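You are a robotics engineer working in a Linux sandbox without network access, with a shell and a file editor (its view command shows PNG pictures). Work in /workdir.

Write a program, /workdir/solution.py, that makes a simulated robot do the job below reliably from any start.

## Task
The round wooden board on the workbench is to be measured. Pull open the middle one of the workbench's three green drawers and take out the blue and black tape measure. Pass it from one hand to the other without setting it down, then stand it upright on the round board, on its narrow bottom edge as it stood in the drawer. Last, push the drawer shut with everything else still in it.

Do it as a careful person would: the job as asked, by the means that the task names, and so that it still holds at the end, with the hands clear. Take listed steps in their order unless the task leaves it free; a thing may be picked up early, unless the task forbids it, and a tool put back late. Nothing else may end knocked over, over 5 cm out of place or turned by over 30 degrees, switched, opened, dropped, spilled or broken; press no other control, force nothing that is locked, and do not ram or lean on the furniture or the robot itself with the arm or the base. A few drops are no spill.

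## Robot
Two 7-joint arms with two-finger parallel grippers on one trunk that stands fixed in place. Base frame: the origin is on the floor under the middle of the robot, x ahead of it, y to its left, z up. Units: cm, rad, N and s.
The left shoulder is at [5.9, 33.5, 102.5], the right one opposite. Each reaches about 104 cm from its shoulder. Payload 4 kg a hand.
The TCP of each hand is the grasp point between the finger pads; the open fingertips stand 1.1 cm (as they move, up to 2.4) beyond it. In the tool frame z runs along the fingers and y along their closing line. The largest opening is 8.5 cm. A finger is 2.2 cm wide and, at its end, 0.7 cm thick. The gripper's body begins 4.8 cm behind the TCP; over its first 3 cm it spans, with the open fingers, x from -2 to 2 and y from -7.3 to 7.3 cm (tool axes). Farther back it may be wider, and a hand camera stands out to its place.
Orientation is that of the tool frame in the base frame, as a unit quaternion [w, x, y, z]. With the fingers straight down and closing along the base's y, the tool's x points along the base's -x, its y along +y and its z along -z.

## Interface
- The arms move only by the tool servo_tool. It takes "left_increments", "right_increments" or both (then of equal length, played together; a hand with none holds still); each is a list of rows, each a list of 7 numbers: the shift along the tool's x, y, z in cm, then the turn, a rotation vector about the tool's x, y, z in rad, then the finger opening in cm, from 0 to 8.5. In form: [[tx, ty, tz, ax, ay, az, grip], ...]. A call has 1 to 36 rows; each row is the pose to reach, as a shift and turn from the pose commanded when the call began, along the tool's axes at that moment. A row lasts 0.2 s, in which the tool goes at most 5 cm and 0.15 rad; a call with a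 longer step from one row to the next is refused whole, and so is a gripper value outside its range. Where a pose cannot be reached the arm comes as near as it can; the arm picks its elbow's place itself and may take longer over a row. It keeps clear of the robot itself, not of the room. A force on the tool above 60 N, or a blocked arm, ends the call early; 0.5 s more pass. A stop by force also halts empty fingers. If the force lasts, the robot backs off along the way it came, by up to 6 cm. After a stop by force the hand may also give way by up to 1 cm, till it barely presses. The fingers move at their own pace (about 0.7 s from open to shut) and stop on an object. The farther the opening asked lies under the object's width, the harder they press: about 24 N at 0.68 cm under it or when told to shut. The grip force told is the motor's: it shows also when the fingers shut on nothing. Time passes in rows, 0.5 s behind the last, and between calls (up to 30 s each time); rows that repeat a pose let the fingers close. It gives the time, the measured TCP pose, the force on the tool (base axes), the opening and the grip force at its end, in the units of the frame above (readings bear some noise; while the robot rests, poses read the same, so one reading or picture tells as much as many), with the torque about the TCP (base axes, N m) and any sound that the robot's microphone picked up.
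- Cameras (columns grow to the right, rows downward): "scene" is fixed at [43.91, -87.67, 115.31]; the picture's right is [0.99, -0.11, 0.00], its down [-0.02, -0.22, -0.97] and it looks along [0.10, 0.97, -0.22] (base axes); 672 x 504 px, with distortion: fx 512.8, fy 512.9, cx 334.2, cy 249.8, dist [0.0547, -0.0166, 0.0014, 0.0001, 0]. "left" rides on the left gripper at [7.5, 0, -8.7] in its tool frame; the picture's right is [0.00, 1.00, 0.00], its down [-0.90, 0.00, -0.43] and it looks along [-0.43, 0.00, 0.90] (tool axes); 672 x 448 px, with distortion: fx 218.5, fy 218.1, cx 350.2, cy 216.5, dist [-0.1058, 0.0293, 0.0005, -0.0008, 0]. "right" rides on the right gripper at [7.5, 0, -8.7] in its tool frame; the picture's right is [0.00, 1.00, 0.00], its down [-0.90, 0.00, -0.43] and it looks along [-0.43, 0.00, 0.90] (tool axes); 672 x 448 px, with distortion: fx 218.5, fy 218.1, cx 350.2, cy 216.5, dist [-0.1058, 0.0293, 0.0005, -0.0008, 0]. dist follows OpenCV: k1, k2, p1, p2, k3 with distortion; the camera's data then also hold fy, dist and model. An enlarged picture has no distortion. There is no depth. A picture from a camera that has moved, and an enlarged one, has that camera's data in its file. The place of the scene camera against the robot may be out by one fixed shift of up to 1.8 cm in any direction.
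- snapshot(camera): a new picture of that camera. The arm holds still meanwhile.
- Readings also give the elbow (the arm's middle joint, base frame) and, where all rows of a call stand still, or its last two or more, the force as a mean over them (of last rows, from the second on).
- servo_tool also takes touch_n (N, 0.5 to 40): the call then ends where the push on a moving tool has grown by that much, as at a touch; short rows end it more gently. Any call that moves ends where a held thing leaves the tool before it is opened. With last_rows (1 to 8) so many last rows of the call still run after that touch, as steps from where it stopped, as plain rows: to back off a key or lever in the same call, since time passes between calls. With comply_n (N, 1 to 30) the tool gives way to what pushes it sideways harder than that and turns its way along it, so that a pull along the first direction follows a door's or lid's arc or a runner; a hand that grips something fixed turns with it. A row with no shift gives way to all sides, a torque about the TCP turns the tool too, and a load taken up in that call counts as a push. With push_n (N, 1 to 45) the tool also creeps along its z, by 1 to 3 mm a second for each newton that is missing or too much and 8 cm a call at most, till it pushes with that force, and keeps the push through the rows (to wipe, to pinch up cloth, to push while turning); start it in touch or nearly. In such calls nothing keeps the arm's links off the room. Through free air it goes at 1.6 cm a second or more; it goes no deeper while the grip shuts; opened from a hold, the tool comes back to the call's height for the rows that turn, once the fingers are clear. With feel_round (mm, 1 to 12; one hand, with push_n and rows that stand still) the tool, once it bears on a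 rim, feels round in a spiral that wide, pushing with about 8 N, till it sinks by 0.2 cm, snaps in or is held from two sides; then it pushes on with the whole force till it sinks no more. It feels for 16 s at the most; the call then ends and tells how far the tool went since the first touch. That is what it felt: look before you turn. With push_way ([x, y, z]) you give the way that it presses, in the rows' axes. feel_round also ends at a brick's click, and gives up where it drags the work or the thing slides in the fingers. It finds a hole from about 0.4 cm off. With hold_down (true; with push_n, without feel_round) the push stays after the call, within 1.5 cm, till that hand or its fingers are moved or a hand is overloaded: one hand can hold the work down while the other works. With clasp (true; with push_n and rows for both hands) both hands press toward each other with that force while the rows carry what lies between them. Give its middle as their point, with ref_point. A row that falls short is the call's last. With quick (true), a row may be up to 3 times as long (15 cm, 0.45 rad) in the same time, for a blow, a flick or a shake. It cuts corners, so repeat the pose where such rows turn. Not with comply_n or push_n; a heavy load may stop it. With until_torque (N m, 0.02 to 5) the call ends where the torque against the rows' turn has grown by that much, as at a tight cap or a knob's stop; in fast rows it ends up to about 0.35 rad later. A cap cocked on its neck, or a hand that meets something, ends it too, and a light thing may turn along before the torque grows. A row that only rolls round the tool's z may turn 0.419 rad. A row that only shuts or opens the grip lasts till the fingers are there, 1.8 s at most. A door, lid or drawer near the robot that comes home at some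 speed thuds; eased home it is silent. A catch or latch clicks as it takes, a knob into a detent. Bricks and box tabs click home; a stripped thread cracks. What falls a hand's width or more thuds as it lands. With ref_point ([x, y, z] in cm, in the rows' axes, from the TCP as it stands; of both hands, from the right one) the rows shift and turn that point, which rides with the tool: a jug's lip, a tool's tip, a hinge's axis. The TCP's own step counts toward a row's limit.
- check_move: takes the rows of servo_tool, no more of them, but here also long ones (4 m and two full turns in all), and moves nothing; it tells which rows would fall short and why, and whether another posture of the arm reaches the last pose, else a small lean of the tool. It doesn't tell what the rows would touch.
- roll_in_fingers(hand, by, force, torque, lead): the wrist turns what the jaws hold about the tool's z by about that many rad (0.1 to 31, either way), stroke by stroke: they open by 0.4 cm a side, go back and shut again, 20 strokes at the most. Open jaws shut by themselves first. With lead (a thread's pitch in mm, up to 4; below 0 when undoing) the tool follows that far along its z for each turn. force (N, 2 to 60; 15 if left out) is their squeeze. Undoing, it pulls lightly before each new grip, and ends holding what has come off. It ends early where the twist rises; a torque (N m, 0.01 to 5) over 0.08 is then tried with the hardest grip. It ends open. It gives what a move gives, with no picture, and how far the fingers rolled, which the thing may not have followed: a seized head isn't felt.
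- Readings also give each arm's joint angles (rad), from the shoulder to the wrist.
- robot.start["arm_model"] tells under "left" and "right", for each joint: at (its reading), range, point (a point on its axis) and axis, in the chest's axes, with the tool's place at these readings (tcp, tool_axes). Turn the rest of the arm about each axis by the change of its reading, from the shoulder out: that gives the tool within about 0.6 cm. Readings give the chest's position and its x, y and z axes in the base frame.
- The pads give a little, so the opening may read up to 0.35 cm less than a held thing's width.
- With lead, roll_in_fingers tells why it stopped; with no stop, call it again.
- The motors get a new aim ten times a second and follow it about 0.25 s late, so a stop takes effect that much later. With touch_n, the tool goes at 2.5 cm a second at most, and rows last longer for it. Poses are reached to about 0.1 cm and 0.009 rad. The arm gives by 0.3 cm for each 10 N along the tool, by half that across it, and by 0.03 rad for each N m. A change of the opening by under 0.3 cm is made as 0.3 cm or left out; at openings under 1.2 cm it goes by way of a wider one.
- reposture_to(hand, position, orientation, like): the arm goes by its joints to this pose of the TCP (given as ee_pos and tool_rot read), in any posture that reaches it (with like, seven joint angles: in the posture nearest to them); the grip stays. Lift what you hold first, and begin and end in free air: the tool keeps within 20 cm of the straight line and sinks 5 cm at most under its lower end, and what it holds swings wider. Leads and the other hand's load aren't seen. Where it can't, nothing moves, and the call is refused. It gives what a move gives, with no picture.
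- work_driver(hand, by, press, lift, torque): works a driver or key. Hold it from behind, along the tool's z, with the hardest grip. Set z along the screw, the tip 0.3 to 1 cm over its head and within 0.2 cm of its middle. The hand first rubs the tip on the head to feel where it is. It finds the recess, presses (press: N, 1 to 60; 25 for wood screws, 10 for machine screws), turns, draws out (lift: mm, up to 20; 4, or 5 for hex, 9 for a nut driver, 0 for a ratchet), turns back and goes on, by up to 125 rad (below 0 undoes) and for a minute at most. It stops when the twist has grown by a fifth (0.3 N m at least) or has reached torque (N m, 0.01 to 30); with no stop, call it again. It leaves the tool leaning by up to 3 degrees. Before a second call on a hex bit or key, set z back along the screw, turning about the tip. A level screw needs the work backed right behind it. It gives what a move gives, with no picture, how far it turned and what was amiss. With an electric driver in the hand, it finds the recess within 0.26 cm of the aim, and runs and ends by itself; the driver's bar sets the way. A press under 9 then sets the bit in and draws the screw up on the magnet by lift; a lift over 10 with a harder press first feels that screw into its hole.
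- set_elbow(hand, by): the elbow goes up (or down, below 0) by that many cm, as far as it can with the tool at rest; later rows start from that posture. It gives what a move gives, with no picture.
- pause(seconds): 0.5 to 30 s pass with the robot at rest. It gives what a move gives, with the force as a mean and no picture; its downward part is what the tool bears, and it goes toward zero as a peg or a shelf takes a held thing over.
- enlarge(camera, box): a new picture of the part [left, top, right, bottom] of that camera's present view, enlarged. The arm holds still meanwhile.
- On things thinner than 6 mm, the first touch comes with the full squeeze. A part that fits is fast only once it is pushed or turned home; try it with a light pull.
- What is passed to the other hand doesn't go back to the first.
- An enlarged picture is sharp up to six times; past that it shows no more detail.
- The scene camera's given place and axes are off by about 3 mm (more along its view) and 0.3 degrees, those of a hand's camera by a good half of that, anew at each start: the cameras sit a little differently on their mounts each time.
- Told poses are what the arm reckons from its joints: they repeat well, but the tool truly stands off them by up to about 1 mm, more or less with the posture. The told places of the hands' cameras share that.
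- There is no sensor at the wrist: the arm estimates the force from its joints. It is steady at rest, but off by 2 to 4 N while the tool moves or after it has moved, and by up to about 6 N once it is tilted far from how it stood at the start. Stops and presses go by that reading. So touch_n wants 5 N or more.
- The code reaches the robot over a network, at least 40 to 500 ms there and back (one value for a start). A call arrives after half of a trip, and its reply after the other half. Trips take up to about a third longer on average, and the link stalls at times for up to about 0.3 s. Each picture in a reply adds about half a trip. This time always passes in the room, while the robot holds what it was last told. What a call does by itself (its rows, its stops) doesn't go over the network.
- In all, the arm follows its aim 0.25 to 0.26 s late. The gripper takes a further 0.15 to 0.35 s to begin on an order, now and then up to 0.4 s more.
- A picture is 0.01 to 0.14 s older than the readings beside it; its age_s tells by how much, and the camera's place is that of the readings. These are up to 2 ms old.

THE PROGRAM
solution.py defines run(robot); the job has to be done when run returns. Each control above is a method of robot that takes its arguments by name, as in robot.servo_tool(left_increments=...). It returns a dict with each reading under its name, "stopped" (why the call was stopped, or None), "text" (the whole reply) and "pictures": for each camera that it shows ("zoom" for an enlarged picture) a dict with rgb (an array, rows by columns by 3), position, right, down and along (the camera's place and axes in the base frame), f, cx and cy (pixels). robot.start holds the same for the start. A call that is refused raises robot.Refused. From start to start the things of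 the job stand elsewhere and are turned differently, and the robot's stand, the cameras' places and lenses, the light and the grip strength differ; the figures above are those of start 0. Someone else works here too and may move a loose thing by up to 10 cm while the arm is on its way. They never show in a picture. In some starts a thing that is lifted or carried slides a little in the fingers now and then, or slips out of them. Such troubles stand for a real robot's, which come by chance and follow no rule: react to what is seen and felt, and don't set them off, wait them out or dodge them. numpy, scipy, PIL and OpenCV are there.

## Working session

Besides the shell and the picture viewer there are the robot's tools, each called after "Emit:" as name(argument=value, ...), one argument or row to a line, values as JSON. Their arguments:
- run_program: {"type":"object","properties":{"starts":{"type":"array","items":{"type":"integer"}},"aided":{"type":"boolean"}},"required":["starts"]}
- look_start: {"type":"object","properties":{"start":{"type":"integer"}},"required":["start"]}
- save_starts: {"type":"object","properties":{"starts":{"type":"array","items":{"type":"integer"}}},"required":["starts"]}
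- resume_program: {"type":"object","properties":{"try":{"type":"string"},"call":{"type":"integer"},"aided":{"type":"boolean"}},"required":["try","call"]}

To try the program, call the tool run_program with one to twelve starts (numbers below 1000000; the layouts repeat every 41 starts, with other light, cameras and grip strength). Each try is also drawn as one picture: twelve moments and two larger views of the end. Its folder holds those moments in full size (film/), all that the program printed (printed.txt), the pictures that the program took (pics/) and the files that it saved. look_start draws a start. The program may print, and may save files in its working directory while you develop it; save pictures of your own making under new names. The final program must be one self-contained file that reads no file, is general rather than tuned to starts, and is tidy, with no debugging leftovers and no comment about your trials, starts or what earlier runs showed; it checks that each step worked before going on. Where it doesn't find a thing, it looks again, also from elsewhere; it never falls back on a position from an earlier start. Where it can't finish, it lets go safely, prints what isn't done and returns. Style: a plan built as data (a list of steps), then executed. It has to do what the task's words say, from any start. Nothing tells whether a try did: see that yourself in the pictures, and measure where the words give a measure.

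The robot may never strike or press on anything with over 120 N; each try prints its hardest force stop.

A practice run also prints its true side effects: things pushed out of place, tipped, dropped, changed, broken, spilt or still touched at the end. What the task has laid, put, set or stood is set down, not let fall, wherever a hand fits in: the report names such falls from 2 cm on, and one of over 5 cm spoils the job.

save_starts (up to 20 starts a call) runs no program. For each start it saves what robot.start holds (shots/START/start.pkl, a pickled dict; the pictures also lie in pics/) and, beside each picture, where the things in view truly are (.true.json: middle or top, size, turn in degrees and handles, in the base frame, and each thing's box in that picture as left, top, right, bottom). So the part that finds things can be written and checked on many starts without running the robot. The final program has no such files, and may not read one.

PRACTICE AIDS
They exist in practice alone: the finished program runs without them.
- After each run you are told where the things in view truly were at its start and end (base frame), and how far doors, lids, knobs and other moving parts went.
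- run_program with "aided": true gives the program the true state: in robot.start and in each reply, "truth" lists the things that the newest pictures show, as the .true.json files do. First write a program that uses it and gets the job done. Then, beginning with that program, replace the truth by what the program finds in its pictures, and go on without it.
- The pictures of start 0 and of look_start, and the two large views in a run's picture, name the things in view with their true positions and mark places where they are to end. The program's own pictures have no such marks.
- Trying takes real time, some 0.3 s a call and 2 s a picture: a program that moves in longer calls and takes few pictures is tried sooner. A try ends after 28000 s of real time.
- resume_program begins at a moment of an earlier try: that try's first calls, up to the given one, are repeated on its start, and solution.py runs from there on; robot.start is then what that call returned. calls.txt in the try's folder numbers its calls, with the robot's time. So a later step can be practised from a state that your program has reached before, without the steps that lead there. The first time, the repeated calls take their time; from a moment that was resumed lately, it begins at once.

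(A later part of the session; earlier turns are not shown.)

```bash
cd /workdir; cat dev/c_vision.py
```

```text
# ---------------------------------------------------------------- seeing

class View:
    """A picture with its camera, the warmth that wood has for that camera, and the mask of what is not hidden."""

    def __init__(self, picture, camera, wood):
        self.rgb, self.camera, self.wood = picture["rgb"].astype(np.float32), camera, wood
        self.place = np.array(picture["position"], float)
        self.axes = np.array([picture["right"], picture["down"], picture["along"]], float)
        self.focal = np.array([picture["f"], picture.get("fy", picture["f"])], float)
        self.centre = np.array([picture["cx"], picture["cy"]], float)
        self.lens = np.array(picture.get("dist", np.zeros(5)), float)
        self.clear = np.ones(self.rgb.shape[:2], np.float32)

    def hide(self, bodies):
        """Leave out what lies behind convex bodies, each given by its corners."""
        hidden = np.zeros_like(self.clear)
        for corners in bodies:
            pixels = self.pixels(corners)
            pixels = pixels[np.isfinite(pixels[:, 0])]
            if len(pixels) > 2:
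                fill(hidden, pixels, 1)
        self.clear *= 1 - cv2.dilate(hidden, np.ones((5, 5), np.uint8))
        return self

    def pixels(self, points):
        local = (points - self.place) @ self.axes.T
        ahead = local[..., 2] > 0.3 * np.linalg.norm(local, axis=-1)
        x, y = np.moveaxis(local[..., :2] / np.where(ahead, local[..., 2], np.nan)[..., None], -1, 0)
        k1, k2, p1, p2, k3 = self.lens
        r = x * x + y * y
        radial = 1 + r * (k1 + r * (k2 + r * k3))
        bent = np.stack([x * radial + 2 * p1 * x * y + p2 * (r + 2 * x * x),
                         y * radial + 2 * p2 * x * y + p1 * (r + 2 * y * y)], -1)
        return bent * self.focal + self.centre

    def at_height(self, pixel, height):
        """Where the ray through a pixel meets a level plane."""
        matrix = np.array([[self.focal[0], 0, self.centre[0]], [0, self.focal[1], self.centre[1]], [0, 0, 1]])
        straight = cv2.undistortPoints(np.array([[pixel]], float), matrix, self.lens)[0, 0]
        ray = np.append(straight, 1) @ self.axes
        return self.place + ray * (height - self.place[2]) / min(ray[2], -1e-3)

    def sample(self, layer, points):
        """The values of an image layer at points in space; nan where they are out of sight."""
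        where = np.nan_to_num(np.moveaxis(self.pixels(points), -1, 0)[::-1], nan=-9)
        in_sight = map_coordinates(self.clear, where, order=1) > 0.99
        return np.where(in_sight, map_coordinates(layer, where, order=1), np.nan)

    def smooth(self, sigma):
        return np.moveaxis(cv2.GaussianBlur(self.rgb, (0, 0), sigma), -1, 0)

    def warmth(self):
        red, _, blue = self.smooth(0.7)
        return np.log((red + 6) / (blue + 6))

    def tones(self):
        """Warmth (0 for wood, about -0.4 for grey, lower for blue) and lightness (1 for lit wood) of each pixel."""
        warmth, light = self.warmth(), self.smooth(0.7).sum(0)
        wood = np.percentile(warmth[light >= np.percentile(light, 75)], 65)
        if self.wood is not None:
            wood = np.clip(wood, self.wood - 0.02, self.wood + 0.12)
        return warmth - wood, light / np.percentile(light, 90)


def fill(image, pixels, value):
    hull = cv2.convexHull(np.round(np.clip(pixels, -2000, 3000) * 16).astype(np.int32))
    cv2.fillConvexPoly(image, hull, value, cv2.LINE_8, 4)


def ramp(values, low, high):
    return np.clip((values - low) / (high - low), 0, 1)


def climb(score, steps, evaluations=250):
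    """The offsets from zero that give the best score, and that score."""
    steps = np.array(steps, float)
    best = np.zeros(len(steps))
    for size in (1.0, 0.4):
        found = minimize(lambda x: -score(x * steps), best, method="Nelder-Mead",
                         options={"initial_simplex": best + size * np.eye(len(steps) + 1, len(steps), -1),
                                  "maxfev": evaluations // 2, "xatol": 0.02, "fatol": np.inf})
        best = found.x
    return best * steps, -found.fun


def level_grid(xs, ys, height):
    return np.stack(np.broadcast_arrays(xs[:, None], ys[None, :], height), -1).astype(float)


def sight_bench(views):
    """A rough bench frame from the outline of its bright wooden top, or None."""
    cells = np.arange(-150.0, 151.0)
    grid, votes = level_grid(cells, cells, BENCH_TOP), []
    for view in views:
        red, green, blue = view.smooth(1.5)
        warmth = view.sample((red + green) / 2 - blue, grid)
        near = np.linalg.norm(grid - view.place, axis=-1) < 4 * (view.place[2] - BENCH_TOP)
        wood = np.percentile(((red + green) / 2 - blue)[view.clear > 0], 95)
        votes.append(np.where(near, np.nan_to_num(2 * ramp(warmth, 0.45 * wood, 0.7 * wood) - 1), 0))
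    seen = np.clip(np.sum(votes, 0), -1, 1).astype(np.float32)
    half, deep, rim = int(BENCH_HALF), 18, 12
    outline = -np.ones((rim + deep, 2 * (half + rim)), np.float32)
    outline[rim:, rim:-rim] = 1
    best, frame = 0.25 * outline.size, None
    for heading in np.arange(-100, 101, 1.5):
        turned = cv2.warpAffine(seen, cv2.getRotationMatrix2D((150, 150), -heading, 1), seen.shape)
        match = cv2.matchTemplate(turned[155:], outline, cv2.TM_CCORR)
        row, column = np.unravel_index(match.argmax(), match.shape)
        if match[row, column] > best:
            best = match[row, column]
            frame = turn(Z, heading) @ pose((row + 4.5 + rim - BENCH_EDGE, column - 150.5 + rim + half, 0))
    return frame


def bench_warmth(view, bench):
    """The warmth of the bench top in a picture; None if too little of it shows."""
    values = view.sample(view.warmth(), carry(bench, level_grid(np.arange(3, 30), np.arange(-60, 60), BENCH_TOP)))
    return np.nanmedian(values) if np.isfinite(values).sum() > 200 else None


def marks(start, end, bright_side=(0, 0, 0)):
    """Points along an edge with its bright side, or along a bright bar: rows of point, direction and bright side."""
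    points = np.linspace(start, end, int(np.clip(np.linalg.norm(np.subtract(end, start)) * 2, 5, 50)))
    return np.stack(np.broadcast_arrays(points, unit(np.subtract(end, start)), np.array(bright_side, float)), 1)


def handle_marks(y):
    return np.vstack([marks((0, y - 4.5, HANDLE_HEIGHT), (0, y + 4.5, HANDLE_HEIGHT))]
                     + [marks((0.8, y + end, HANDLE_HEIGHT), (3, y + end, HANDLE_HEIGHT))[k:k + 1].repeat(2, 0)
                        for end in (-5.4, 5.4) for k in range(5)])


HANDLE_MARKS = [handle_marks(y) for y in (0, -HANDLE_SPACING, HANDLE_SPACING)]
BENCH_MARKS = np.vstack([marks((BENCH_EDGE, -55, BENCH_TOP), (BENCH_EDGE, 55, BENCH_TOP), X), *HANDLE_MARKS])
DRAWER_MARKS = np.vstack([HANDLE_MARKS[0], marks((3.4, -17, PANEL_TOP), (3.4, 17, PANEL_TOP), X),
                          marks((6, 17.1, DRAWER_RIM), (19, 17.1, DRAWER_RIM), -Y),
                          marks((6, -17.1, DRAWER_RIM), (19, -17.1, DRAWER_RIM), Y)])


def contrast(view, light, frame, rows, width):
    """How well the marks, placed by a frame, stand out in a picture: 0 to 1 for each, nan where unseen."""
    points = carry(frame, rows[:, 0])
    along, bright = rows[:, 1] @ frame[:3, :3].T, rows[:, 2] @ frame[:3, :3].T
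    across = unit(np.cross(along, points - view.place))
    bar = ~bright.any(1)
    across *= np.where(bar, 0.7 + width, width * np.sign((across * bright).sum(1)))[:, None]
    middle, ahead, behind = view.sample(light, np.stack([points, points + across, points - across]))
    return np.tanh(np.where(bar, middle - np.maximum(ahead, behind), ahead - behind))


def log_light(view, sigma):
    return np.log(view.smooth(sigma).mean(0) + 8)


def fit_marks(views, frame, rows, span_x, span_y):
    """The frame near the given one that lays the marks best onto the pictures."""
    def score(lights, width, trial):
        return sum(np.nansum(contrast(view, light, trial, rows, width)) for view, light in zip(views, lights))

    lights = [log_light(view, 1.5) for view in views]
    shifts = product(np.arange(-span_x, span_x + 0.1, 0.5), np.arange(-span_y, span_y + 0.1, 0.5))
    frame = max((frame @ flat(x, y, 0) for x, y in shifts), key=lambda trial: score(lights, 0.7, trial))
    for sigma, width, step in ((1.5, 0.7, 0.7), (0.8, 0.25, 0.2)):
        lights = [log_light(view, sigma) for view in views]
        frame = frame @ flat(*climb(lambda d: score(lights, width, frame @ flat(*d)), [step] * 3, 160)[0])
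    return frame


def marks_show(views, frame, rows):
    """The mean contrast of the marks in the view that shows them best; 0 if none shows most of them."""
    values = [contrast(view, log_light(view, 0.8), frame, rows, 0.4) for view in views]
    return max([np.nanmean(v) for v in values if np.isfinite(v).mean() > 0.6], default=0.0)


def sight_board(view, bench, least_share, near=None):
    """The middle of the round board's top, found as a disc that is redder than the bench round it, or None."""
    cell = 0.4
    grid = carry(bench, level_grid(np.arange(-6, 72, cell), np.arange(-BENCH_HALF, BENCH_HALF, cell), BOARD_TOP))
    red, green, _ = view.smooth(0.8)
    warmth, light = view.tones()
    redness = view.sample(np.log((red + 6) / (green + 6)) - 0.25 * warmth, grid)
    wooden = view.sample(ramp(warmth, -0.3, -0.15) * ramp(light, 0.35, 0.5), grid) > 0.9
    glaring = view.sample(red, grid) > 248
    if (wooden & ~glaring).sum() < 2000:
        return None
    redness -= np.median(redness[wooden & ~glaring])
    wooden &= redness < 0.2
    reach = int(13 / cell)
    radius = cell * np.hypot(*np.mgrid[-reach:reach + 1, -reach:reach + 1])
    zones = (radius < BOARD_RADIUS, (radius > BOARD_RADIUS) & (radius < 12.5))

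    def shares(layer):
        return [cv2.filter2D(layer, -1, zone / zones[0].sum(), borderType=cv2.BORDER_CONSTANT) for zone in zones]

    best, middle = 0, None
    for level in (0.02, 0.035, 0.05, 0.07):
        known = wooden & (~glaring | (redness > level))
        inside_seen, around_seen = shares(known * 1.0)
        inside, around = shares(np.where(known, 2 * ramp(redness, 0.6 * level, 1.4 * level) - 1, 0))
        fits = (inside_seen > least_share) & (inside > 0.6 * inside_seen) & (around < -0.5 * around_seen)
        score = np.where(fits & (near is None or level_distance(grid, near) < 16), inside - 0.5 * around, 0)
        if score.max() > best:
            best, middle = score.max(), grid.reshape(-1, 3)[score.argmax()]
    return middle


def blueness(view):
    return ramp(view.tones()[0], -0.55, -0.8)


class TapeMatch:
    """Scores poses of the tape measure by drawing it into a picture and comparing the colours."""

    def __init__(self, view, near):
        self.view = view
        middle = np.nan_to_num(view.pixels(near), nan=-999)
        reach = 9 * view.focal[0] / ((near - view.place) @ view.axes[2])
        size = np.array(view.clear.shape[::-1])
        self.corner, end = (np.clip(middle + side * abs(reach), 0, size).astype(int) for side in (-1, 1))
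        self.window = np.s_[self.corner[1]:end[1], self.corner[0]:end[0]]
        self.scale = 200 / max(2 * abs(reach), 1)
        warmth, light = view.tones()
        is_blue = blueness(view)
        other = np.maximum(ramp(warmth, -0.28, -0.14) * ramp(light, 0.22, 0.36), ramp(light, 0.85, 1.0)) * (1 - is_blue)
        dark = 1 - is_blue - other
        gains = [dark - other - is_blue, 3 * is_blue - other, 1 - 2 * is_blue, is_blue, np.ones_like(dark)]
        self.empty = min(end - self.corner) < 8
        if not self.empty:
            self.case, self.blue, self.badge, self.is_blue, self.clear = (
                cv2.resize((gain * view.clear)[self.window], None, fx=self.scale, fy=self.scale,
                           interpolation=cv2.INTER_AREA if self.scale < 1 else cv2.INTER_LINEAR) for gain in gains)

    def draw(self, T):
        """An image of the tape measure at a pose: 1 for the case, 2 for blue parts, 3 for the label or the clip."""
        eye = carry(inv(T), self.view.place)
        side = 1 if eye[1] > 0 else -1
        parts = [(REELS[-side], 2), (CASE, 1)]
        parts.insert(2 if (eye - BUTTON.mean(0)) @ (0.65, 0, 0.76) > 0 else 0, (BUTTON, 2))
        parts += [(REELS[side], 2), (BADGES[side], 3)] if abs(eye[1]) > TAPE_WIDTH / 2 else []
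        parts.insert(0, (REELS[side], 2))
        image = np.zeros(self.case.shape, np.uint8)
        pixels = self.view.pixels(carry(T, np.vstack([corners for corners, _ in parts])))
        pixels = np.nan_to_num((pixels - self.corner + 0.5) * self.scale - 0.5, nan=-99)
        for corners, kind in parts:
            fill(image, pixels[:len(corners)], kind)
            pixels = pixels[len(corners):]
        return image

    def score(self, T):
        if self.empty:
            return 0.0
        image = self.draw(T)
        return float(self.case[image == 1].sum() + self.blue[image == 2].sum() + 0.5 * self.badge[image == 3].sum())

    def agreement(self, T):
        """The share of the drawn case that looks like it, and the overlap of drawn and seen blue."""
        if self.empty:
            return 0.0, 0.0
        image = self.draw(T)
        near = cv2.dilate(image, np.ones((15, 15), np.uint8)) > 0
        inner = (image == 1) & (cv2.erode(image, np.ones((9, 9), np.uint8)) > 0)
        case = (1 + self.case[inner].sum() / (self.clear[inner].sum() + 50)) / 2
        blue = 2 * self.is_blue[image == 2].sum() / (self.clear[image == 2].sum() + self.is_blue[near].sum() + 20)
        return float(case), float(blue)


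def fit_resting(match, plane, T):
    """Shift and turn a tape measure, posed in the frame of the plane under it, till it fits the picture best."""
    def moved(d):
        return plane @ pose(T[:3, 3] + (d[0], d[1], 0), turn(Z, d[2])[:3, :3] @ T[:3, :3])

    return moved(climb(lambda d: match.score(moved(d)), (0.5, 0.5, 8))[0])


def fit_held(views, tool, hold):
    """Slide and turn a held tape measure between the pads till it fits the pictures best; in the tool frame."""
    down = unit(tool[2, :3] * (-1, 0, -1))

    def moved(d):
        return pose(hold[:3, 3] + d[0] * down + d[1] * np.cross(down, Y), turn(Y, d[2])[:3, :3] @ hold[:3, :3])

    def score(d):
        return sum(match.score(tool @ moved(d)) for match in matches) - 30 * np.sum(np.square(d / (1.5, 1, 10)))

    matches = [TapeMatch(view, (tool @ hold)[:3, 3]) for view in views]
    trials = product(np.arange(-3, 5.6, 0.5), np.arange(-2, 2.1, 0.5), np.arange(-48, 49, 12))
    rough = max(np.array(list(trials)), key=score)
    fitted = moved(rough + climb(lambda d: score(rough + d), (0.3, 0.3, 5))[0])
    return fitted if min(match.agreement(tool @ fitted)[0] for match in matches) > 0.7 else hold


RESTING = [(np.eye(4), TAPE_FOOT), (turn(X, 90), TAPE_WIDTH / 2), (turn(X, -90), TAPE_WIDTH / 2)]
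ROLLED = [(turn(Y, roll), TAPE_LENGTH / 2) for roll in (90, 210, 270)]


def is_upright(tape):
    return tape[2, 2] > 0.9


def is_rolled(tape):
    """Whether the tape measure stands on another edge than its bottom one."""
    return not (is_upright(tape) or abs(tape[2, 1]) > 0.7)


def blue_spots(view, supports):
    """For each of the bluest things in a picture, the planes that it may rest on."""
    blue = cv2.GaussianBlur(blueness(view) * view.clear, (0, 0), view.focal[0] / 25)
    for _ in range(6):
        row, column = np.unravel_index(blue.argmax(), blue.shape)
        if blue[row, column] < 0.015:
            return
        cv2.circle(blue, (int(column), int(row)), int(view.focal[0] / 5), 0, -1)
        for level in (DRAWER_FLOOR, BENCH_TOP):
            planes = supports(view.at_height((column, row), level + 4))
            yield [plane for plane in planes if abs(plane[2, 3] - level) < 5]


def sight_tape(view, supports, attitudes, expected=None):
    """The pose of the tape measure at rest, or None; supports(point) gives the planes that it may rest on there."""
    shifts = list(product(np.linspace(-2.4, 2.4, 7), repeat=2))
    for planes in filter(None, ([] if expected is None else supports(expected), *blue_spots(view, supports))):
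        match, fits = TapeMatch(view, carry(planes[0], 4 * Z)), []
        for plane, (attitude, height) in product(planes, attitudes):
            def score(T):
                return match.score(plane @ T)

            trials = [max((flat(x, y, heading, height) @ attitude for x, y in shifts), key=score)
                      for heading in range(0, 360, 20)]
            fits += [fit_resting(match, plane, T) for T in sorted(trials, key=score)[-5:]]
        T = max(fits, key=lambda fit: match.score(fit) * (0.92 if is_rolled(fit) else 1))
        case, blue = match.agreement(T)
        if case > 0.75 and blue > 0.3 and supports(T[:3, 3]):
            return T
    return None
```

```bash
cd /workdir; cat dev/d_body.py
```

```text
# ---------------------------------------------------------------- moving

FREE, CARRYING, CAREFUL = 3.5, 2.0, 0.8  # cm a row
WIDE_OPEN, MOST_ROWS = 8.5, 36
MARGIN = 0.15  # share of a comfortable distance that is kept from obstacles and from the joints' ends

Option = namedtuple("Option", "hand penalty poses detail", defaults=[None])
Route = namedtuple("Route", "cost option posture")


class Body:
    """The robot: its newest readings, its pictures, and moves that keep clear of the known obstacles."""

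    def __init__(self, robot):
        self.robot, self.readings = robot, robot.start
        self.arms = {hand: Arm(robot.start, hand) for hand in HANDS}
        self.orders = dict.fromkeys(HANDS, WIDE_OPEN)
        self.aims = {hand: self.pose(hand) for hand in HANDS}
        self.obstacles = {"trunk": (np.eye(4), TRUNK)}
        self.wood = {}
        self.least_margin = MARGIN

    def pose(self, hand):
        axes = Rotation.from_quat(np.roll(self.readings[hand + "_tool_rot"], -1)).as_matrix()
        return pose(self.readings[hand + "_ee_pos"], axes)

    def joints(self, hand):
        return np.array([self.readings[hand + "_joint angles"]], float)

    def opening(self, hand):
        return self.readings[hand + "_gripper_width"]

    def view(self, picture, camera):
        parts = [carry(self.pose(hand), part) for hand in HANDS
                 for part in fingers(round(self.opening(hand), 1)).parts + PALM.parts[:1]]
        return View(picture, camera, self.wood.get(camera)).hide(parts)

    def look(self, camera):
        return self.view(self.robot.snapshot(camera=camera)["pictures"][camera], camera)

    def look_closer(self, view, middle, radius):
        """An enlarged and newly exposed picture of a level circle; None if that is out of sight."""
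        pixels = view.pixels(middle + np.insert(circle(radius, 24), 2, 0, axis=1))
        pixels = np.clip(pixels[np.isfinite(pixels[:, 0])], 0, view.clear.shape[::-1]).astype(int)
        if not len(pixels) or np.ptp(pixels, axis=0).min() < 60:
            return None
        box = [*pixels.min(0).tolist(), *pixels.max(0).tolist()]
        return self.view(self.robot.enlarge(camera=view.camera, box=box)["pictures"]["zoom"], view.camera)

    def servo(self, hand, rows, **more):
        rows = [[*map(float, row), float(self.orders[hand])] for row in rows]
        self.readings = self.robot.servo_tool(**{hand + "_increments": rows}, **more)

    def grip(self, hand, opening):
        """Open or shut the fingers; gives the opening that they reach."""
        self.orders[hand] = opening
        self.servo(hand, np.zeros((4, 6)))
        return self.opening(hand)

    def probe(self, hand, goal, pace, **more):
        """Go straight toward a pose till something stops the hand; gives the distance that is left."""
        for _ in range(3):
            way = as_row(inv(self.aims[hand]) @ goal)
            count = int(max(np.linalg.norm(way[:3]) / pace, np.linalg.norm(way[3:]) / min(0.13, 0.06 * pace))) + 1
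            self.servo(hand, np.outer(np.arange(1, count + 1)[:MOST_ROWS] / count, way), **more)
            self.aims[hand] = self.pose(hand)
            if self.readings["stopped"] or count <= MOST_ROWS:
                break
        left = gap(self.pose(hand), goal)[0]
        # Rows count from the commanded pose, and a loaded arm stays a little behind it.
        if np.linalg.norm(self.readings[hand + "_force"]) > 6 and left < 1.2 and not self.readings["stopped"]:
            self.aims[hand] = goal
        return left

    def move(self, hand, goal, pace=FREE):
        if self.probe(hand, goal, pace) > 1.2 or gap(self.pose(hand), goal)[1] > 0.08:
            raise Failed(f"the {hand} hand did not get through: {self.readings['stopped'] or 'out of reach'}")

    def swing(self, hand, posture):
        """Go to a posture by the joints, in short stretches."""
        start = self.joints(hand)[0]
        for q in np.linspace(start, posture, int(np.abs(posture - start).max() / 1.3) + 2)[1:]:
            T = self.arms[hand].forward(q[None])[0][0]
            self.readings = self.robot.reposture_to(
                hand=hand, position=T[:3, 3].tolist(), like=q.tolist(),
                orientation=np.roll(Rotation.from_matrix(T[:3, :3]).as_quat(), 1).tolist())
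            self.aims[hand] = self.pose(hand)
            if self.readings["stopped"] or np.abs(self.joints(hand) - q).max() > 0.4:
                raise Failed(f"the {hand} arm did not take the posture asked")

    def leaned_back(self, hand, T, degrees):
        """A tool pose with the wrist leaned toward the shoulder, which lengthens the reach."""
        across = unit(np.cross(T[:3, 3] - self.arms[hand].shoulder, Z))
        return pose(T[:3, 3], (turn(across, degrees) @ T)[:3, :3])

    def clearance(self, hand, q, with_hand=False, with_other=True):
        """How far the arm in these postures is from the obstacles and from the other arm."""
        count = None if with_hand else ARM_BALLS
        balls = self.arms[hand].balls(q)[:, :count]
        room = [box_distance(carry(inv(frame), balls), boxes) for name, (frame, boxes) in self.obstacles.items()
                if with_hand or name != "drawer"]
        if with_other:
            others = self.arms[OTHER[hand]].balls(self.joints(OTHER[hand]))[0]
            room.append((cdist(balls.reshape(-1, 3), others) - BALL_RADII).min(1).reshape(len(q), -1) - 1)
        return (np.min(room, 0) - BALL_RADII[:count]).min(1)

    def strain(self, hand, q, **checks):
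        """What postures cost for being near an obstacle, a joint's end or full stretch; infinite if too near."""
        arm = self.arms[hand]
        margins = np.array([self.clearance(hand, q, **checks) / 8, arm.slack(q) / 0.4, (np.abs(q[:, 3]) - 0.2) / 0.6])
        cost = (4 * ramp(margins, 1, 0) ** 2 + 15 * ramp(margins, MARGIN, 0)).sum(0)
        cost += ramp(np.abs(q[:, 5]), 0.4, 0) + ramp(arm.forward(q)[1][:, 3, 2], 125, 90)
        return np.where(margins.min(0) > self.least_margin, cost, np.inf)

    def comfort(self, hand, goal):
        """The strain of the best posture for a pose, wherever the other arm may be."""
        q = self.arms[hand].postures(goal, (-50, -25, 0, 25, 50))
        return self.strain(hand, q, with_other=False).min() if len(q) else np.inf

    def trace(self, hand, q, starts, ends, **checks):
        """Follow straight ways as the servo would; gives the postures at their ends and the worst strain on each."""
        ways = as_row(inv(starts) @ ends)
        count = int((np.linalg.norm(ways.reshape(-1, 2, 3), axis=2) / (5, 0.2)).max()) + 1
        q, worst = q.copy(), np.zeros(len(q))
        for share in np.arange(1, count + 1) / count:
            live = np.isfinite(worst)
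            if live.any():
                q[live], miss = self.arms[hand].approach(q[live], starts[live] @ from_rows(share * ways[live]), 2)
                strain = np.where(miss < 5e-3, self.strain(hand, q[live], **checks), np.inf)
                worst[live] = np.maximum(worst[live], strain)
        return q, worst

    def routes(self, hand, options, straight=False, shared=np.inf):
        """The ways to run through the options' poses, cheapest first.

        The first pose is in free air and is reached straight or by a swing of the joints. The other arm is taken to
        stay where it is for so many of the poses as are shared.
        """
        if not options:
            return []
        poses, now = np.array([option.poses for option in options]), self.joints(hand)
        owners = np.arange(len(options))
        q, cost = self.trace(hand, now.repeat(len(options), 0), np.array([self.pose(hand)] * len(options)), poses[:, 0],
                             with_hand=not straight, with_other=shared > 0)
        if not straight:
            found = [self.arms[hand].postures(first) for first in poses[:, 0]]
            postures = np.vstack(found)
            swings = [self.strain(hand, now + share * (postures - now), with_hand=True, with_other=shared > 0)
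                      for share in np.linspace(0.05, 1, 20) if len(postures)]
            owners = np.append(owners, np.repeat(owners, [len(each) for each in found]))
            q, cost = np.vstack([q, postures]), np.append(cost, np.max(swings, 0) + 1 if swings else [])
        cost = 0.3 * cost + 0.2 * np.abs(q - now).max(1) + np.array([option.penalty for option in options])[owners]
        kept = np.flatnonzero(np.isfinite(cost))
        ends, worst = q[kept], np.zeros(len(kept))
        for stretch in range(1, poses.shape[1]):
            if not len(kept):
                return []
            ends, strain = self.trace(hand, ends, *poses[owners[kept], stretch - 1:stretch + 1].swapaxes(0, 1),
                                      with_other=shared > stretch)
            live = np.isfinite(strain)
            kept, ends, worst = kept[live], ends[live], np.maximum(worst, strain)[live]
        return sorted((Route(cost[k] + strain, options[owners[k]], q[k] if k >= len(options) else None)
                       for k, strain in zip(kept, worst)), key=lambda route: route.cost)

    def choose(self, options, **terms):
        """The routes of both hands through the options, cheapest first."""
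        routes = [route for hand in HANDS
                  for route in self.routes(hand, [option for option in options if option.hand == hand], **terms)]
        if not routes:
            raise Blocked("no clear way for the arm")
        return sorted(routes, key=lambda route: route.cost)

    def begin(self, options, **terms):
        """Take a hand to the first pose of the option that suits it best; gives that option."""
        for skipped in (0, 3, 6):
            _, option, posture = self.choose(options, **terms)[:skipped + 1][-1]
            with suppress(self.robot.Refused):
                if posture is None:
                    self.move(option.hand, option.poses[0])
                else:
                    self.swing(option.hand, posture)
                return option
        raise Blocked("the arm finds no way")

    def rise(self, hand):
        """Lift a hand straight up out of the drawer or off the bench."""
        for _ in range(4):
            if self.clearance(hand, self.joints(hand), with_hand=True, with_other=False)[0] > 1.5:
                return
            self.probe(hand, raised(self.pose(hand), 6), CARRYING)

    def make_way(self, hand, places):
        """Rest a hand high up on its own side, away from these places."""
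        def crowding(point):
            return 8 * ramp(level_distance(places, point).min(), 45, 15)

        self.rise(hand)
        if self.pose(hand)[2, 3] > 100 and crowding(self.pose(hand)[:3, 3]) < 1:
            return
        shoulder = self.arms[hand].shoulder
        rests = [flat(*shoulder[:2], np.sign(shoulder[1]) * outward) @ aimed((38, 0, 110), -Z, camera_side)
                 for outward in range(-20, 101, 20) for camera_side in (X, Y, -X, -Y)]
        self.orders[hand] = WIDE_OPEN
        self.begin([Option(hand, crowding(rest[:3, 3]), [rest]) for rest in rests])
```

```bash
cd /workdir; sed -n 1,430p dev/e_job.py
```

```text
# ---------------------------------------------------------------- grips on the tape measure

Grasp = namedtuple("Grasp", "flaw hover entry opening width")

PAD = level_grid(np.linspace(-1, 1, 7), np.linspace(-1.3, FINGERTIP - 0.1, 12), 0).reshape(-1, 3)[:, [0, 2, 1]]
HOVER = 8
CARRY_HEIGHT = BOARD_TOP + TAPE_FOOT + 2.6  # low, so that a slip does little harm
OFF_BOARD = BOARD_RADIUS + 5
GIVING_TILTS, REACHING_TILTS = (0, 15, 30), (0, 15, 30, 45, 60)
STANDING_TILTS, TIPPING_TILTS = (0, -30, -60), (0, 15, -30)
STANDING_STYLES = [(0, tilt) for tilt in (30, 37, 45, 55, 65, 72, 80)]  # these leave the bottom edge free
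LAYING_STYLES = list(product((0, 90, 180, 270), (80, 90, 100, 112, 125, 135, 143)))
REACH = 98


def cheapest(choices, count):
    """The best few of some (cost, choice) pairs."""
    return sorted(choices, key=lambda pair: pair[0])[:count]


def aloft(tape):
    return raised(tape, CARRY_HEIGHT - tape[2, 3])


def face_grip(x, z, tilt):
    """A grip on the two faces in the tape frame: from above, tilted toward +x, with the camera on that side."""
    return pose((x, 0, z)) @ turn(Y, tilt) @ aimed((0, 0, 0), -Z, X)


def squaring(grip):
    """The turn of the tape frame about its z that brings the camera of a gripping hand to the +x side."""
    return turn(Z, -heading_of(grip[:3, 0]))


def squared(grip):
    return squaring(grip) @ grip


def holding(goal, hold):
    """The tool pose that puts a held tape measure at a goal; one that is not to lie is squared to the hand."""
    return goal @ (squared(inv(hold)) if goal[2, 2] > 0.5 else inv(hold))


def centred(hold):
    """How the tape measure sits in the tool frame once the closing fingers have set it straight between them."""
    axis = hold[:3, np.abs(hold[1, :3]).argmax()]
    straighten = Rotation.from_rotvec(np.cross(axis, Y * np.sign(axis[1]))).as_matrix()
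    return pose(hold[:3, 3] * (1, 0, 1), straighten @ hold[:3, :3])


def pad_cover(grip):
    """The share of a finger pad that lies on the reel."""
    return ramp(np.linalg.norm(carry(grip, PAD)[:, [0, 2]], axis=1), REEL_RADIUS + 0.5, REEL_RADIUS - 0.3).mean()


def hand_points(opening):
    return np.vstack([fingers(round(opening, 1)).points, PALM.points])


def headroom(points, obstacles, margin):
    """How far points have to rise to be over all the boxes beside and below them."""
    rise = 0.0
    for frame, boxes in obstacles:
        x, y, z = carry(inv(frame), points).T
        for low, high in boxes:
            over = (x > low[0] - margin) & (x < high[0] + margin) & (y > low[1] - margin) & (y < high[1] + margin)
            rise = max(rise, high[2] + margin - z[over].min(initial=np.inf))
    return rise


def from_above(tape, flaw, entry, opening, width):
    """The grasp that comes down square to the plane that the tape measure rests on."""
    axis = tape[:3, np.abs(tape[2, :3]).argmax()]
    return Grasp(flaw, pose(HOVER * axis * np.sign(axis[2])) @ entry, entry, opening, width)


def face_grasp(tape, about, tilt, lean, obstacles):
    """The best grasp on the faces of a standing tape measure for a hand that comes straight down, or None."""
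    on_axis = carry(turn(Y, tilt), (2.6 if tilt > 0 else 1.8) * Z)[::2]
    spots = [(0.5, 2.6), (1.1, 2.6)] if tilt in GIVING_TILTS else [on_axis]
    gap_pairs = [(0.8, 0.8), (0.5, 0.5)] if lean else product((0.9, 0.5, 0.3, 0.1), repeat=2)
    grasps = []
    for (x, z), gaps, margin in product(spots, gap_pairs, (0.5, 0.25, 0.05)):
        opening, aside = TAPE_WIDTH + sum(gaps), (gaps[0] - gaps[1]) / 2
        entry = tape @ turn(Z, about) @ pose((0, aside, 2)) @ turn(X, lean) @ face_grip(x, z - 2, tilt)
        rise = headroom(carry(entry, hand_points(opening)), obstacles, margin)
        cover = pad_cover(face_grip(x, z + rise, tilt))
        tightness = sum(0.15 / (room + 0.1) for room in (*gaps, margin)) + abs(aside) + abs(lean) / 4
        if cover > 0.1:
            flaw = 8 * ramp(cover, 0.5, 0) ** 2 + tightness + 0.6 * (0.5 - x) * (tilt in GIVING_TILTS)
            grasps.append(from_above(tape, flaw, raised(entry, rise), opening, TAPE_WIDTH))
    return min(grasps, key=lambda grasp: grasp.flaw, default=None)


def edge_grasps(tape, styles, obstacles):
    """Grasps on two opposite edges of the tape measure, each style being a roll about its y and a tilt."""
    for (roll, tilt), about in product(styles, (90, -90)):
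        spot, width = ((0, 0, 0), TAPE_HEIGHT) if roll % 180 else ((0.12, 0, -1), TAPE_LENGTH)
        entry = tape @ pose(spot) @ turn(Y, roll) @ turn(Z, about) @ face_grip(-0.6, 0, -tilt)
        rise = headroom(carry(entry, hand_points(WIDE_OPEN)), obstacles, 0.2) if entry[2, 2] < -0.55 else np.inf
        if rise < 1.6:
            yield from_above(tape, 1.5 + rise + abs(abs(tilt - 90) - 25) / 20, raised(entry, rise), WIDE_OPEN, width)


def leeway(poses, opening, obstacles):
    """How near a hand comes to the obstacles at any of these poses."""
    points = carry(np.array(poses), hand_points(opening)[::2])
    return min(box_distance(carry(inv(frame), points), boxes).min() for frame, boxes in obstacles)


def sliding_grasps(tape, shift, obstacles):
    """Grasps on the front and the back of a standing tape measure, by which it can be slid along on its support."""
    for about, tilt, aside, z in product((90, -90), (0, -4, 4, -8, 8, -13, 13, -20, 20), (0, -0.6, 0.6), (1.5, 2.0)):
        entry = tape @ pose((0.12, aside, 0)) @ turn(Y, tilt) @ turn(Z, about) @ face_grip(0, z, 0)
        way = [backed(T, back) for T in (entry, shift @ entry) for back in range(0, 13, 2)]
        room = leeway(way, WIDE_OPEN, obstacles)
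        if room > 0.15:
            flaw = 0.5 / room + abs(tilt) / 15 + abs(aside) + z
            yield Grasp(flaw, backed(entry, 12), entry, WIDE_OPEN, TAPE_LENGTH - 0.2)


def nudges(place, target, spin, obstacles):
    """Costs, poses and openings for fingertips that slide a lying tape measure to a target, then turn it there.

    Spread over its middle they can turn it by the spin asked; close together near its edge they need less room.
    """
    styles = [(4.6, 0, 1), (4.6, 0, 0.5), (1.5, 0, 0), (1.5, 1.8, 0)]
    toward = turn(Z, heading_of(target - place))[:3, 0]
    for heading, lean, (opening, ahead, share) in product(range(0, 360, 30), (0, 25, 50), styles):
        tips = backed(face_grip(0, TAPE_WIDTH / 2, -lean), FINGERTIP)
        stops = [(place, 0), *((target, part * share * spin) for part in (0, 0.5, 1))]
        poses = [flat(*(point + ahead * toward)[:2], heading + angle, place[2]) @ tips for point, angle in stops]
        if leeway(poses, opening, obstacles) > 0.3:
            yield lean / 25 + ahead + (1 - share) * (1 + abs(spin) / 15), poses, opening


def side_grip(held_by):
    """The second hand's grip in the tape frame: from -x, clear of the first hand and of the board to come; or None."""
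    first, second = fingers(TAPE_WIDTH + 1.6), hand_points(6.0)[::2]
    spots = product(np.arange(-4.2, -1.1, 0.3), np.arange(-1.5, 0.7, 0.3), (54, 60, 66, 72))
    grips = sorted((face_grip(x, z, -tilt) for x, z, tilt in spots), key=lambda grip: grip[2, 2] - pad_cover(grip))
    for room, grip in product((0.6, 0.25), grips):
        points = carry(grip, second)
        if pad_cover(grip) > room / 2 + 0.05 and points[:, 2].min() > room - TAPE_FOOT:
            points = carry(inv(held_by), np.vstack([points, carry(grip, fingers(TAPE_WIDTH).points)]))
            if first.distance(points).min() > room and PALM.distance(points).min() > 2 * room:
                return grip
    return None


# ---------------------------------------------------------------- the job

class Job:
    """What is known of the room, and the steps that change it. A step that failed can be called again."""

    def __init__(self, robot):
        self.body = Body(robot)
        self.first_views = [self.body.view(robot.start["pictures"][camera], camera) for camera in (*HANDS, "scene")]
        self.bench = self.drawer = self.board = self.tape = None
        self.giver = self.taker = self.meeting = None
        self.rolled = False  # it stands on a wrong edge, and self.tape is then an upright pose in its place
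        self.hold = None  # the tape measure's pose in the tool frame of the hand that has it
        self.way_back = {}  # for the hand that last picked it up, its grasp and the pose in free air over that
        self.tries = dict.fromkeys(HANDS, 0)  # how often a hand found no way to the tape measure
        self.regrips = 0

    # ------------------------------------------------------------ knowing where things are

    def pulled(self):
        return -(inv(self.bench) @ self.drawer)[0, 3]

    def put_drawer(self, frame):
        self.drawer = frame
        self.body.obstacles["drawer"] = (frame, [DRAWER_BULK])

    def drawer_middle(self):
        return carry(self.drawer, (20, 0, DRAWER_FLOOR + 3))

    def supports(self, point):
        """The planes, as poses under a point, that a thing there may rest on; at the board's rim it may lean."""
        x, y, _ = carry(inv(self.bench), point)
        outside = level_distance(point, self.board) - BOARD_RADIUS
        levels = {BOARD_TOP: outside < 2,
                  BENCH_TOP: outside > 0 and x > BENCH_EDGE and -44 < y < 55,
                  DRAWER_FLOOR: 4 - self.pulled() < x < BENCH_EDGE and abs(y) < 18}
        rim = flat(*self.board[:2], heading_of(point - self.board), BOARD_TOP) @ pose(BOARD_RADIUS * X)
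        leaning = [rim @ turn(Y, 20) @ pose(outside * X)] if -2 < outside < 5 else []
        return [pose((*point[:2], level)) for level, there in levels.items() if there] + leaning

    def lies(self):
        return self.tape is not None and not is_upright(self.tape)

    def holds(self, hand):
        """Whether a hand has the tape measure; shut fingers are given time to close."""
        return hand is not None and self.body.orders[hand] == 0 and self.body.grip(hand, 0) > TAPE_WIDTH - 0.6

    def look_at(self, hands, target, distance, aside=0):
        """Bring a hand's camera to bear on a point; gives that hand and its view."""
        options = []
        for hand, heading, pitch in product(hands, (0, -30, 30), (90, 70, 50)):
            tool = turn(Z, heading_of(self.bench[:3, 0]) + aside + heading) @ turn(Y, pitch) @ aimed((0, 0, 0), X, -Z)
            tool[:3, 3] = target - carry(tool @ CAMERA, distance * Z)
            options.append(Option(hand, abs(heading) / 30 + (90 - pitch) / 15, [tool]))
        for hand in hands:
            self.body.rise(hand)
        hand = self.body.begin(options).hand
        if self.body.orders[hand] != WIDE_OPEN:
            self.body.grip(hand, WIDE_OPEN)
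        return hand, self.body.look(hand)

    def see_drawer(self, view, span):
        frame = fit_marks([view], self.drawer, DRAWER_MARKS, span, 1)
        seen = marks_show([view], frame, DRAWER_MARKS) > 0.35
        if seen:
            self.put_drawer(frame)
        return seen

    def see_board(self, view, least_share, about=None):
        """Look for the board where it was, or anywhere about a point; enlarging helps where the wood is overexposed."""
        near = self.board if about is None else None
        board = sight_board(view, self.bench, least_share, near)
        if board is None:
            view = self.body.look_closer(view, near if about is None else about, 20)
            board = view and sight_board(view, self.bench, least_share, near)
        if board is not None:
            self.board = board
        return board is not None

    def see_tape(self, view, expected=None):
        view.hide(carry(self.drawer, list(product(*zip(*box)))) for box in DRAWER_RIMS)
        tape = sight_tape(view, self.supports, RESTING if self.hold is None else RESTING + ROLLED, expected)
        self.rolled = tape is not None and is_rolled(tape)
        self.tape = aimed(tape[:3, 3], Z, np.cross(tape[:3, 1], Z)) if self.rolled else tape
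        return tape is not None

    def see_hold(self, hand, views):
        """Measure how the tape measure sits in a hand; gives how far that is from what was thought (cm, rad)."""
        before, self.hold = self.hold, fit_held(views, self.body.pose(hand), self.hold)
        return gap(before, self.hold)

    def find_bench(self):
        views = self.first_views
        for about in (0, 25, -50, None):
            bench = sight_bench(views)
            if bench is not None:
                bench = fit_marks(views[:2], bench, BENCH_MARKS, 1.5, 18)
                shown = [marks_show(views[:2], bench, rows) > 0.2 for rows in HANDLE_MARKS]
                if shown[0] and any(shown[1:]):
                    self.bench = bench
                    self.body.wood = {hand: bench_warmth(view, bench) for hand, view in zip(HANDS, views)}
                    self.body.obstacles["bench"] = (bench, BENCH + BENCH_CLUTTER + NEIGHBOURS)
                    return self.put_drawer(bench)
            if about is not None:
                for hand in HANDS:
                    self.body.probe(hand, raised(self.body.pose(hand), 2) @ turn(Z, about) @ turn(Y, -6), FREE)
                views = [self.body.look(camera) for camera in (*HANDS, "scene")]
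        raise Failed("the workbench with its three drawers is not to be seen")

    def find_board(self, hands=HANDS):
        looks = [(hands, (36, -12)), *product(zip(hands), ((25, -8), (40, 25), (40, -35)))]
        for lookers, (x, y) in looks:
            target = carry(self.bench, (x, y, BENCH_TOP))
            with suppress(Blocked):
                if self.see_board(self.look_at(lookers, target, 48)[1], 0.5, target):
                    return
        raise Failed("the round board is not to be seen")

    def find_tape(self, hands, near):
        """Look for the tape measure: near a point, then in the drawer from three sides, then over the bench."""
        places = [] if near is None else [(carry(plane, 3 * Z), 0) for plane in self.supports(near)[:1]]
        places += [(self.drawer_middle(), aside) for aside in (0, 40, -40)]
        places += [(carry(self.bench, (x, y, BENCH_TOP)), 0) for x in (18, 38) for y in (0, -30, 30)]
        for place, aside in places:
            with suppress(Blocked):
                view = self.look_at(hands, place, 33, aside)[1]
                self.see_board(view, 0.4)
                if self.see_tape(view, near):
                    return
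        raise Failed("the tape measure is not to be seen")

    # ------------------------------------------------------------ the drawer

    def handle_grip(self, pulled, pitch, camera_side, slant):
        level = aimed((0, 0, 0), X, camera_side * Y)
        return backed(self.bench @ pose((-pulled, 0, HANDLE_HEIGHT)) @ turn(Y, pitch) @ level @ turn(Y, slant), 0.5)

    def off_handle(self, grip):
        """A pose in free air over the handle, farther back where the bench is near."""
        inward = (inv(self.bench) @ grip)[0, 3]
        return raised(pose(-np.interp(inward, (-20, 0), (0, 7)) * self.bench[:3, 0]) @ backed(grip, 4.5), 9)

    def sliding(self, first, middle, last):
        to, fro = ([self.off_handle(grip), backed(grip, 4.5), grip] for grip in (first, last))
        return [*to, middle, *fro[::-1]]

    def handle_options(self, end, penalty=0.0):
        """Ways to move the drawer by its handle; the hand is pitched down less near the bench's overhanging top."""
        options = []
        stops = (self.pulled(), np.clip(8, *sorted((self.pulled(), end))), end)
        for hand, pitch, side, slant in product(HANDS, (45, 58), (1, -1), (0, -18, 18)):
            grips = [self.handle_grip(stop, np.interp(stop, (8, 20), (35, pitch)), side, slant) for stop in stops]
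            if box_distance(carry(np.array(grips), hand_points(3.4)), TRUNK).min() > 2.5:
                options.append(Option(hand, penalty + abs(slant) / 25, self.sliding(*grips), end))
        return options

    def panel_options(self, end, penalty=0.0):
        """Ways to move the open drawer by the top of its front, for where the handle is too near the trunk."""
        options = []
        for hand, y, side in product(HANDS, (0, -8, 8), (1, -1)):
            grips = [self.bench @ aimed((PANEL_MIDDLE - stop, y, PANEL_TOP + 0.4), -Z, side * Y)
                     for stop in np.linspace(self.pulled(), end, 3)]
            options.append(Option(hand, penalty + abs(y) / 16, self.sliding(*grips), end))
        return options

    def widest(self):
        """How far the drawer may come out and stay clear of the trunk."""
        return max(end for end in range(31) if box_distance(
            carry(self.bench @ pose((-end, 0, 0)), DRAWER_FRONT), TRUNK).min() > 1.5)

    def slide_drawer(self, options):
        """Take hold of the drawer, draw or ease it to where the best option ends and let go; gives the hand."""
        body, start, inward = self.body, self.drawer, self.bench[:3, 0]
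        hand, _, (_, before, first, middle, last, _, _), end = body.begin(options)
        body.orders[hand] = 3.4
        body.move(hand, before, CARRYING)
        gripped = body.probe(hand, first, 0.5, touch_n=10) < 0.8 and 0.5 < body.grip(hand, 0) < 2.2
        if gripped:
            for goal in (middle, last if end else pose(-1.2 * inward) @ last):
                if body.probe(hand, goal, 1.0) > 1.5:
                    break
            else:
                if not end:
                    body.probe(hand, pose(1.6 * inward) @ last, 0.065, touch_n=14)
            self.put_drawer(start @ pose(((body.pose(hand) - first)[:3, 3] @ inward, 0, 0)))
            gripped = body.opening(hand) > 0.5
        body.grip(hand, 3.2)
        released = body.pose(hand)
        body.probe(hand, backed(released, 4.5), CAREFUL)
        body.probe(hand, self.off_handle(released), FREE)
        if not gripped:
            span = 2 + abs(self.pulled() + (inv(self.bench) @ start)[0, 3])
            self.put_drawer(fit_marks([body.look(hand)], self.drawer, HANDLE_MARKS[0], span, 1))
            raise Failed("the fingers missed or lost the drawer")
        return hand

    def look_into_drawer(self, hand):
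        self.body.make_way(OTHER[hand], [self.drawer_middle()])
        for aside, span in ((0, 1.5), (30, 30), (-30, 30)):
            view = self.look_at([hand], self.drawer_middle(), 33, aside)[1]
            if self.see_drawer(view, span):
                break
        if self.pulled() < 19:
            raise Failed("the drawer is not open")
        self.see_tape(view)

    def open_drawer(self):
        options = []
        for end in range(self.widest(), 20, -1):
            if len(options) < 60:
                options += self.handle_options(end, (30 - end) / 3)
        self.look_into_drawer(self.slide_drawer(options))

    def open_wider(self):
        """Draw the drawer out farther if the tape measure is near or under the bench's top."""
        x, _, z = (0, 0, 0) if self.tape is None else carry(inv(self.bench), self.tape[:3, 3])
        if x > -7 and z < PANEL_TOP and self.pulled() < self.widest() - 2:
            with suppress(Blocked):
                self.look_into_drawer(self.slide_drawer(self.panel_options(self.widest())))

    def shut_drawer(self):
        for _ in range(2):
            self.slide_drawer(self.handle_options(0) + (self.panel_options(16, 4) if self.pulled() > 19 else []))
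            if self.pulled() < 0.7:
                return
        raise Failed("the drawer is not shut")

    # ------------------------------------------------------------ picking up and setting down

    def standing_poses(self, hand, spot, asides=(0, -15, 15, -30, 30, -45, 45)):
        """Poses for the tape measure upright on a spot, its +x turned away from this hand's shoulder."""
        shoulder = self.body.arms[hand].shoulder
        short = np.clip(level_distance(spot, shoulder) - (REACH - 3), 0, 5)
        middle = flat(*spot[:2], heading_of(spot - shoulder), spot[2] + TAPE_FOOT) @ pose(-short * X)
        return [middle @ turn(Z, aside) for aside in asides]

    def ways_to(self, hand, tape, spot, short_by):
        """Pairs of poses for the tape measure: aloft on its way to a spot, that far short of it, and standing on it."""
        back = (tape[:3, 3] - spot) * (1, 1, 0)
        back *= short_by / max(np.linalg.norm(back), short_by, 1)
        return [(aloft(pose(back) @ stand), stand) for stand in self.standing_poses(hand, spot)]

    def free_spots(self, near):
        """Places on the bare strip along the bench's front edge, the nearest first."""
        spots = carry(self.bench, [(8, y, BENCH_TOP) for y in range(-25, 46, 10)])
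        spots = spots[level_distance(spots, self.board) > BOARD_RADIUS + 7]
        return spots[level_distance(spots, near).argsort()]

    def walls(self):
        board = [(flat(*self.board[:2], heading), [BOARD_STRIP]) for heading in range(0, 180, 30)]
        return [(self.bench, BENCH[:1]), (self.drawer, DRAWER_RIMS), *board]

    def face_grasps(self, tilts):
        styles = product((0, 180), tilts, (0, -5, 5, -10, 10)) if is_upright(self.tape) else []
        obstacles = [*self.walls(), (self.drawer, [DRAWER_CONTENTS])]
        return list(filter(None, (face_grasp(self.tape, *style, obstacles) for style in styles)))

    def edge_grasps(self, styles=STANDING_STYLES):
        return list(edge_grasps(self.tape, styles, [*self.walls(), (self.drawer, [FOLDING_RULE])]))

    def grip_tape(self, hand, find_grasps, ways_on):
        """Close a hand on the tape measure, after a last look at it from close by.

        ways_on(grasp, lifted) gives the options that may follow a grasp. Gives the grasp, a pose in free air over it
        and the detail of the chosen option.
        """
        body, expected, rolled, options = self.body, self.tape, self.rolled, []
        grasps = sorted(find_grasps(), key=lambda grasp: grasp.flaw + body.comfort(hand, grasp.hover))
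        for grasp, back in product(grasps[:6], (0, 25)):
            rise = max(CARRY_HEIGHT - expected[2, 3] - (grasp.hover - grasp.entry)[2, 3], 1)
            lifted = body.leaned_back(hand, raised(grasp.hover, rise), back)
            options += [Option(hand, cost + grasp.flaw + back / 25, [lifted, grasp.hover, grasp.entry, *poses], detail)
                        for cost, poses, detail in ways_on(grasp, lifted)]
        _, _, (lifted, hover, planned, *_), detail = body.begin(options)
        body.orders[hand] = WIDE_OPEN
        body.move(hand, hover)
        seen = self.see_tape(body.look(hand), expected[:3, 3])
        grasps = [grasp for grasp in (find_grasps() if seen else []) if np.all(gap(grasp.entry, planned) < (2.5, 0.35))]
        if not grasps or is_upright(self.tape) != is_upright(expected) or self.rolled != rolled:
```

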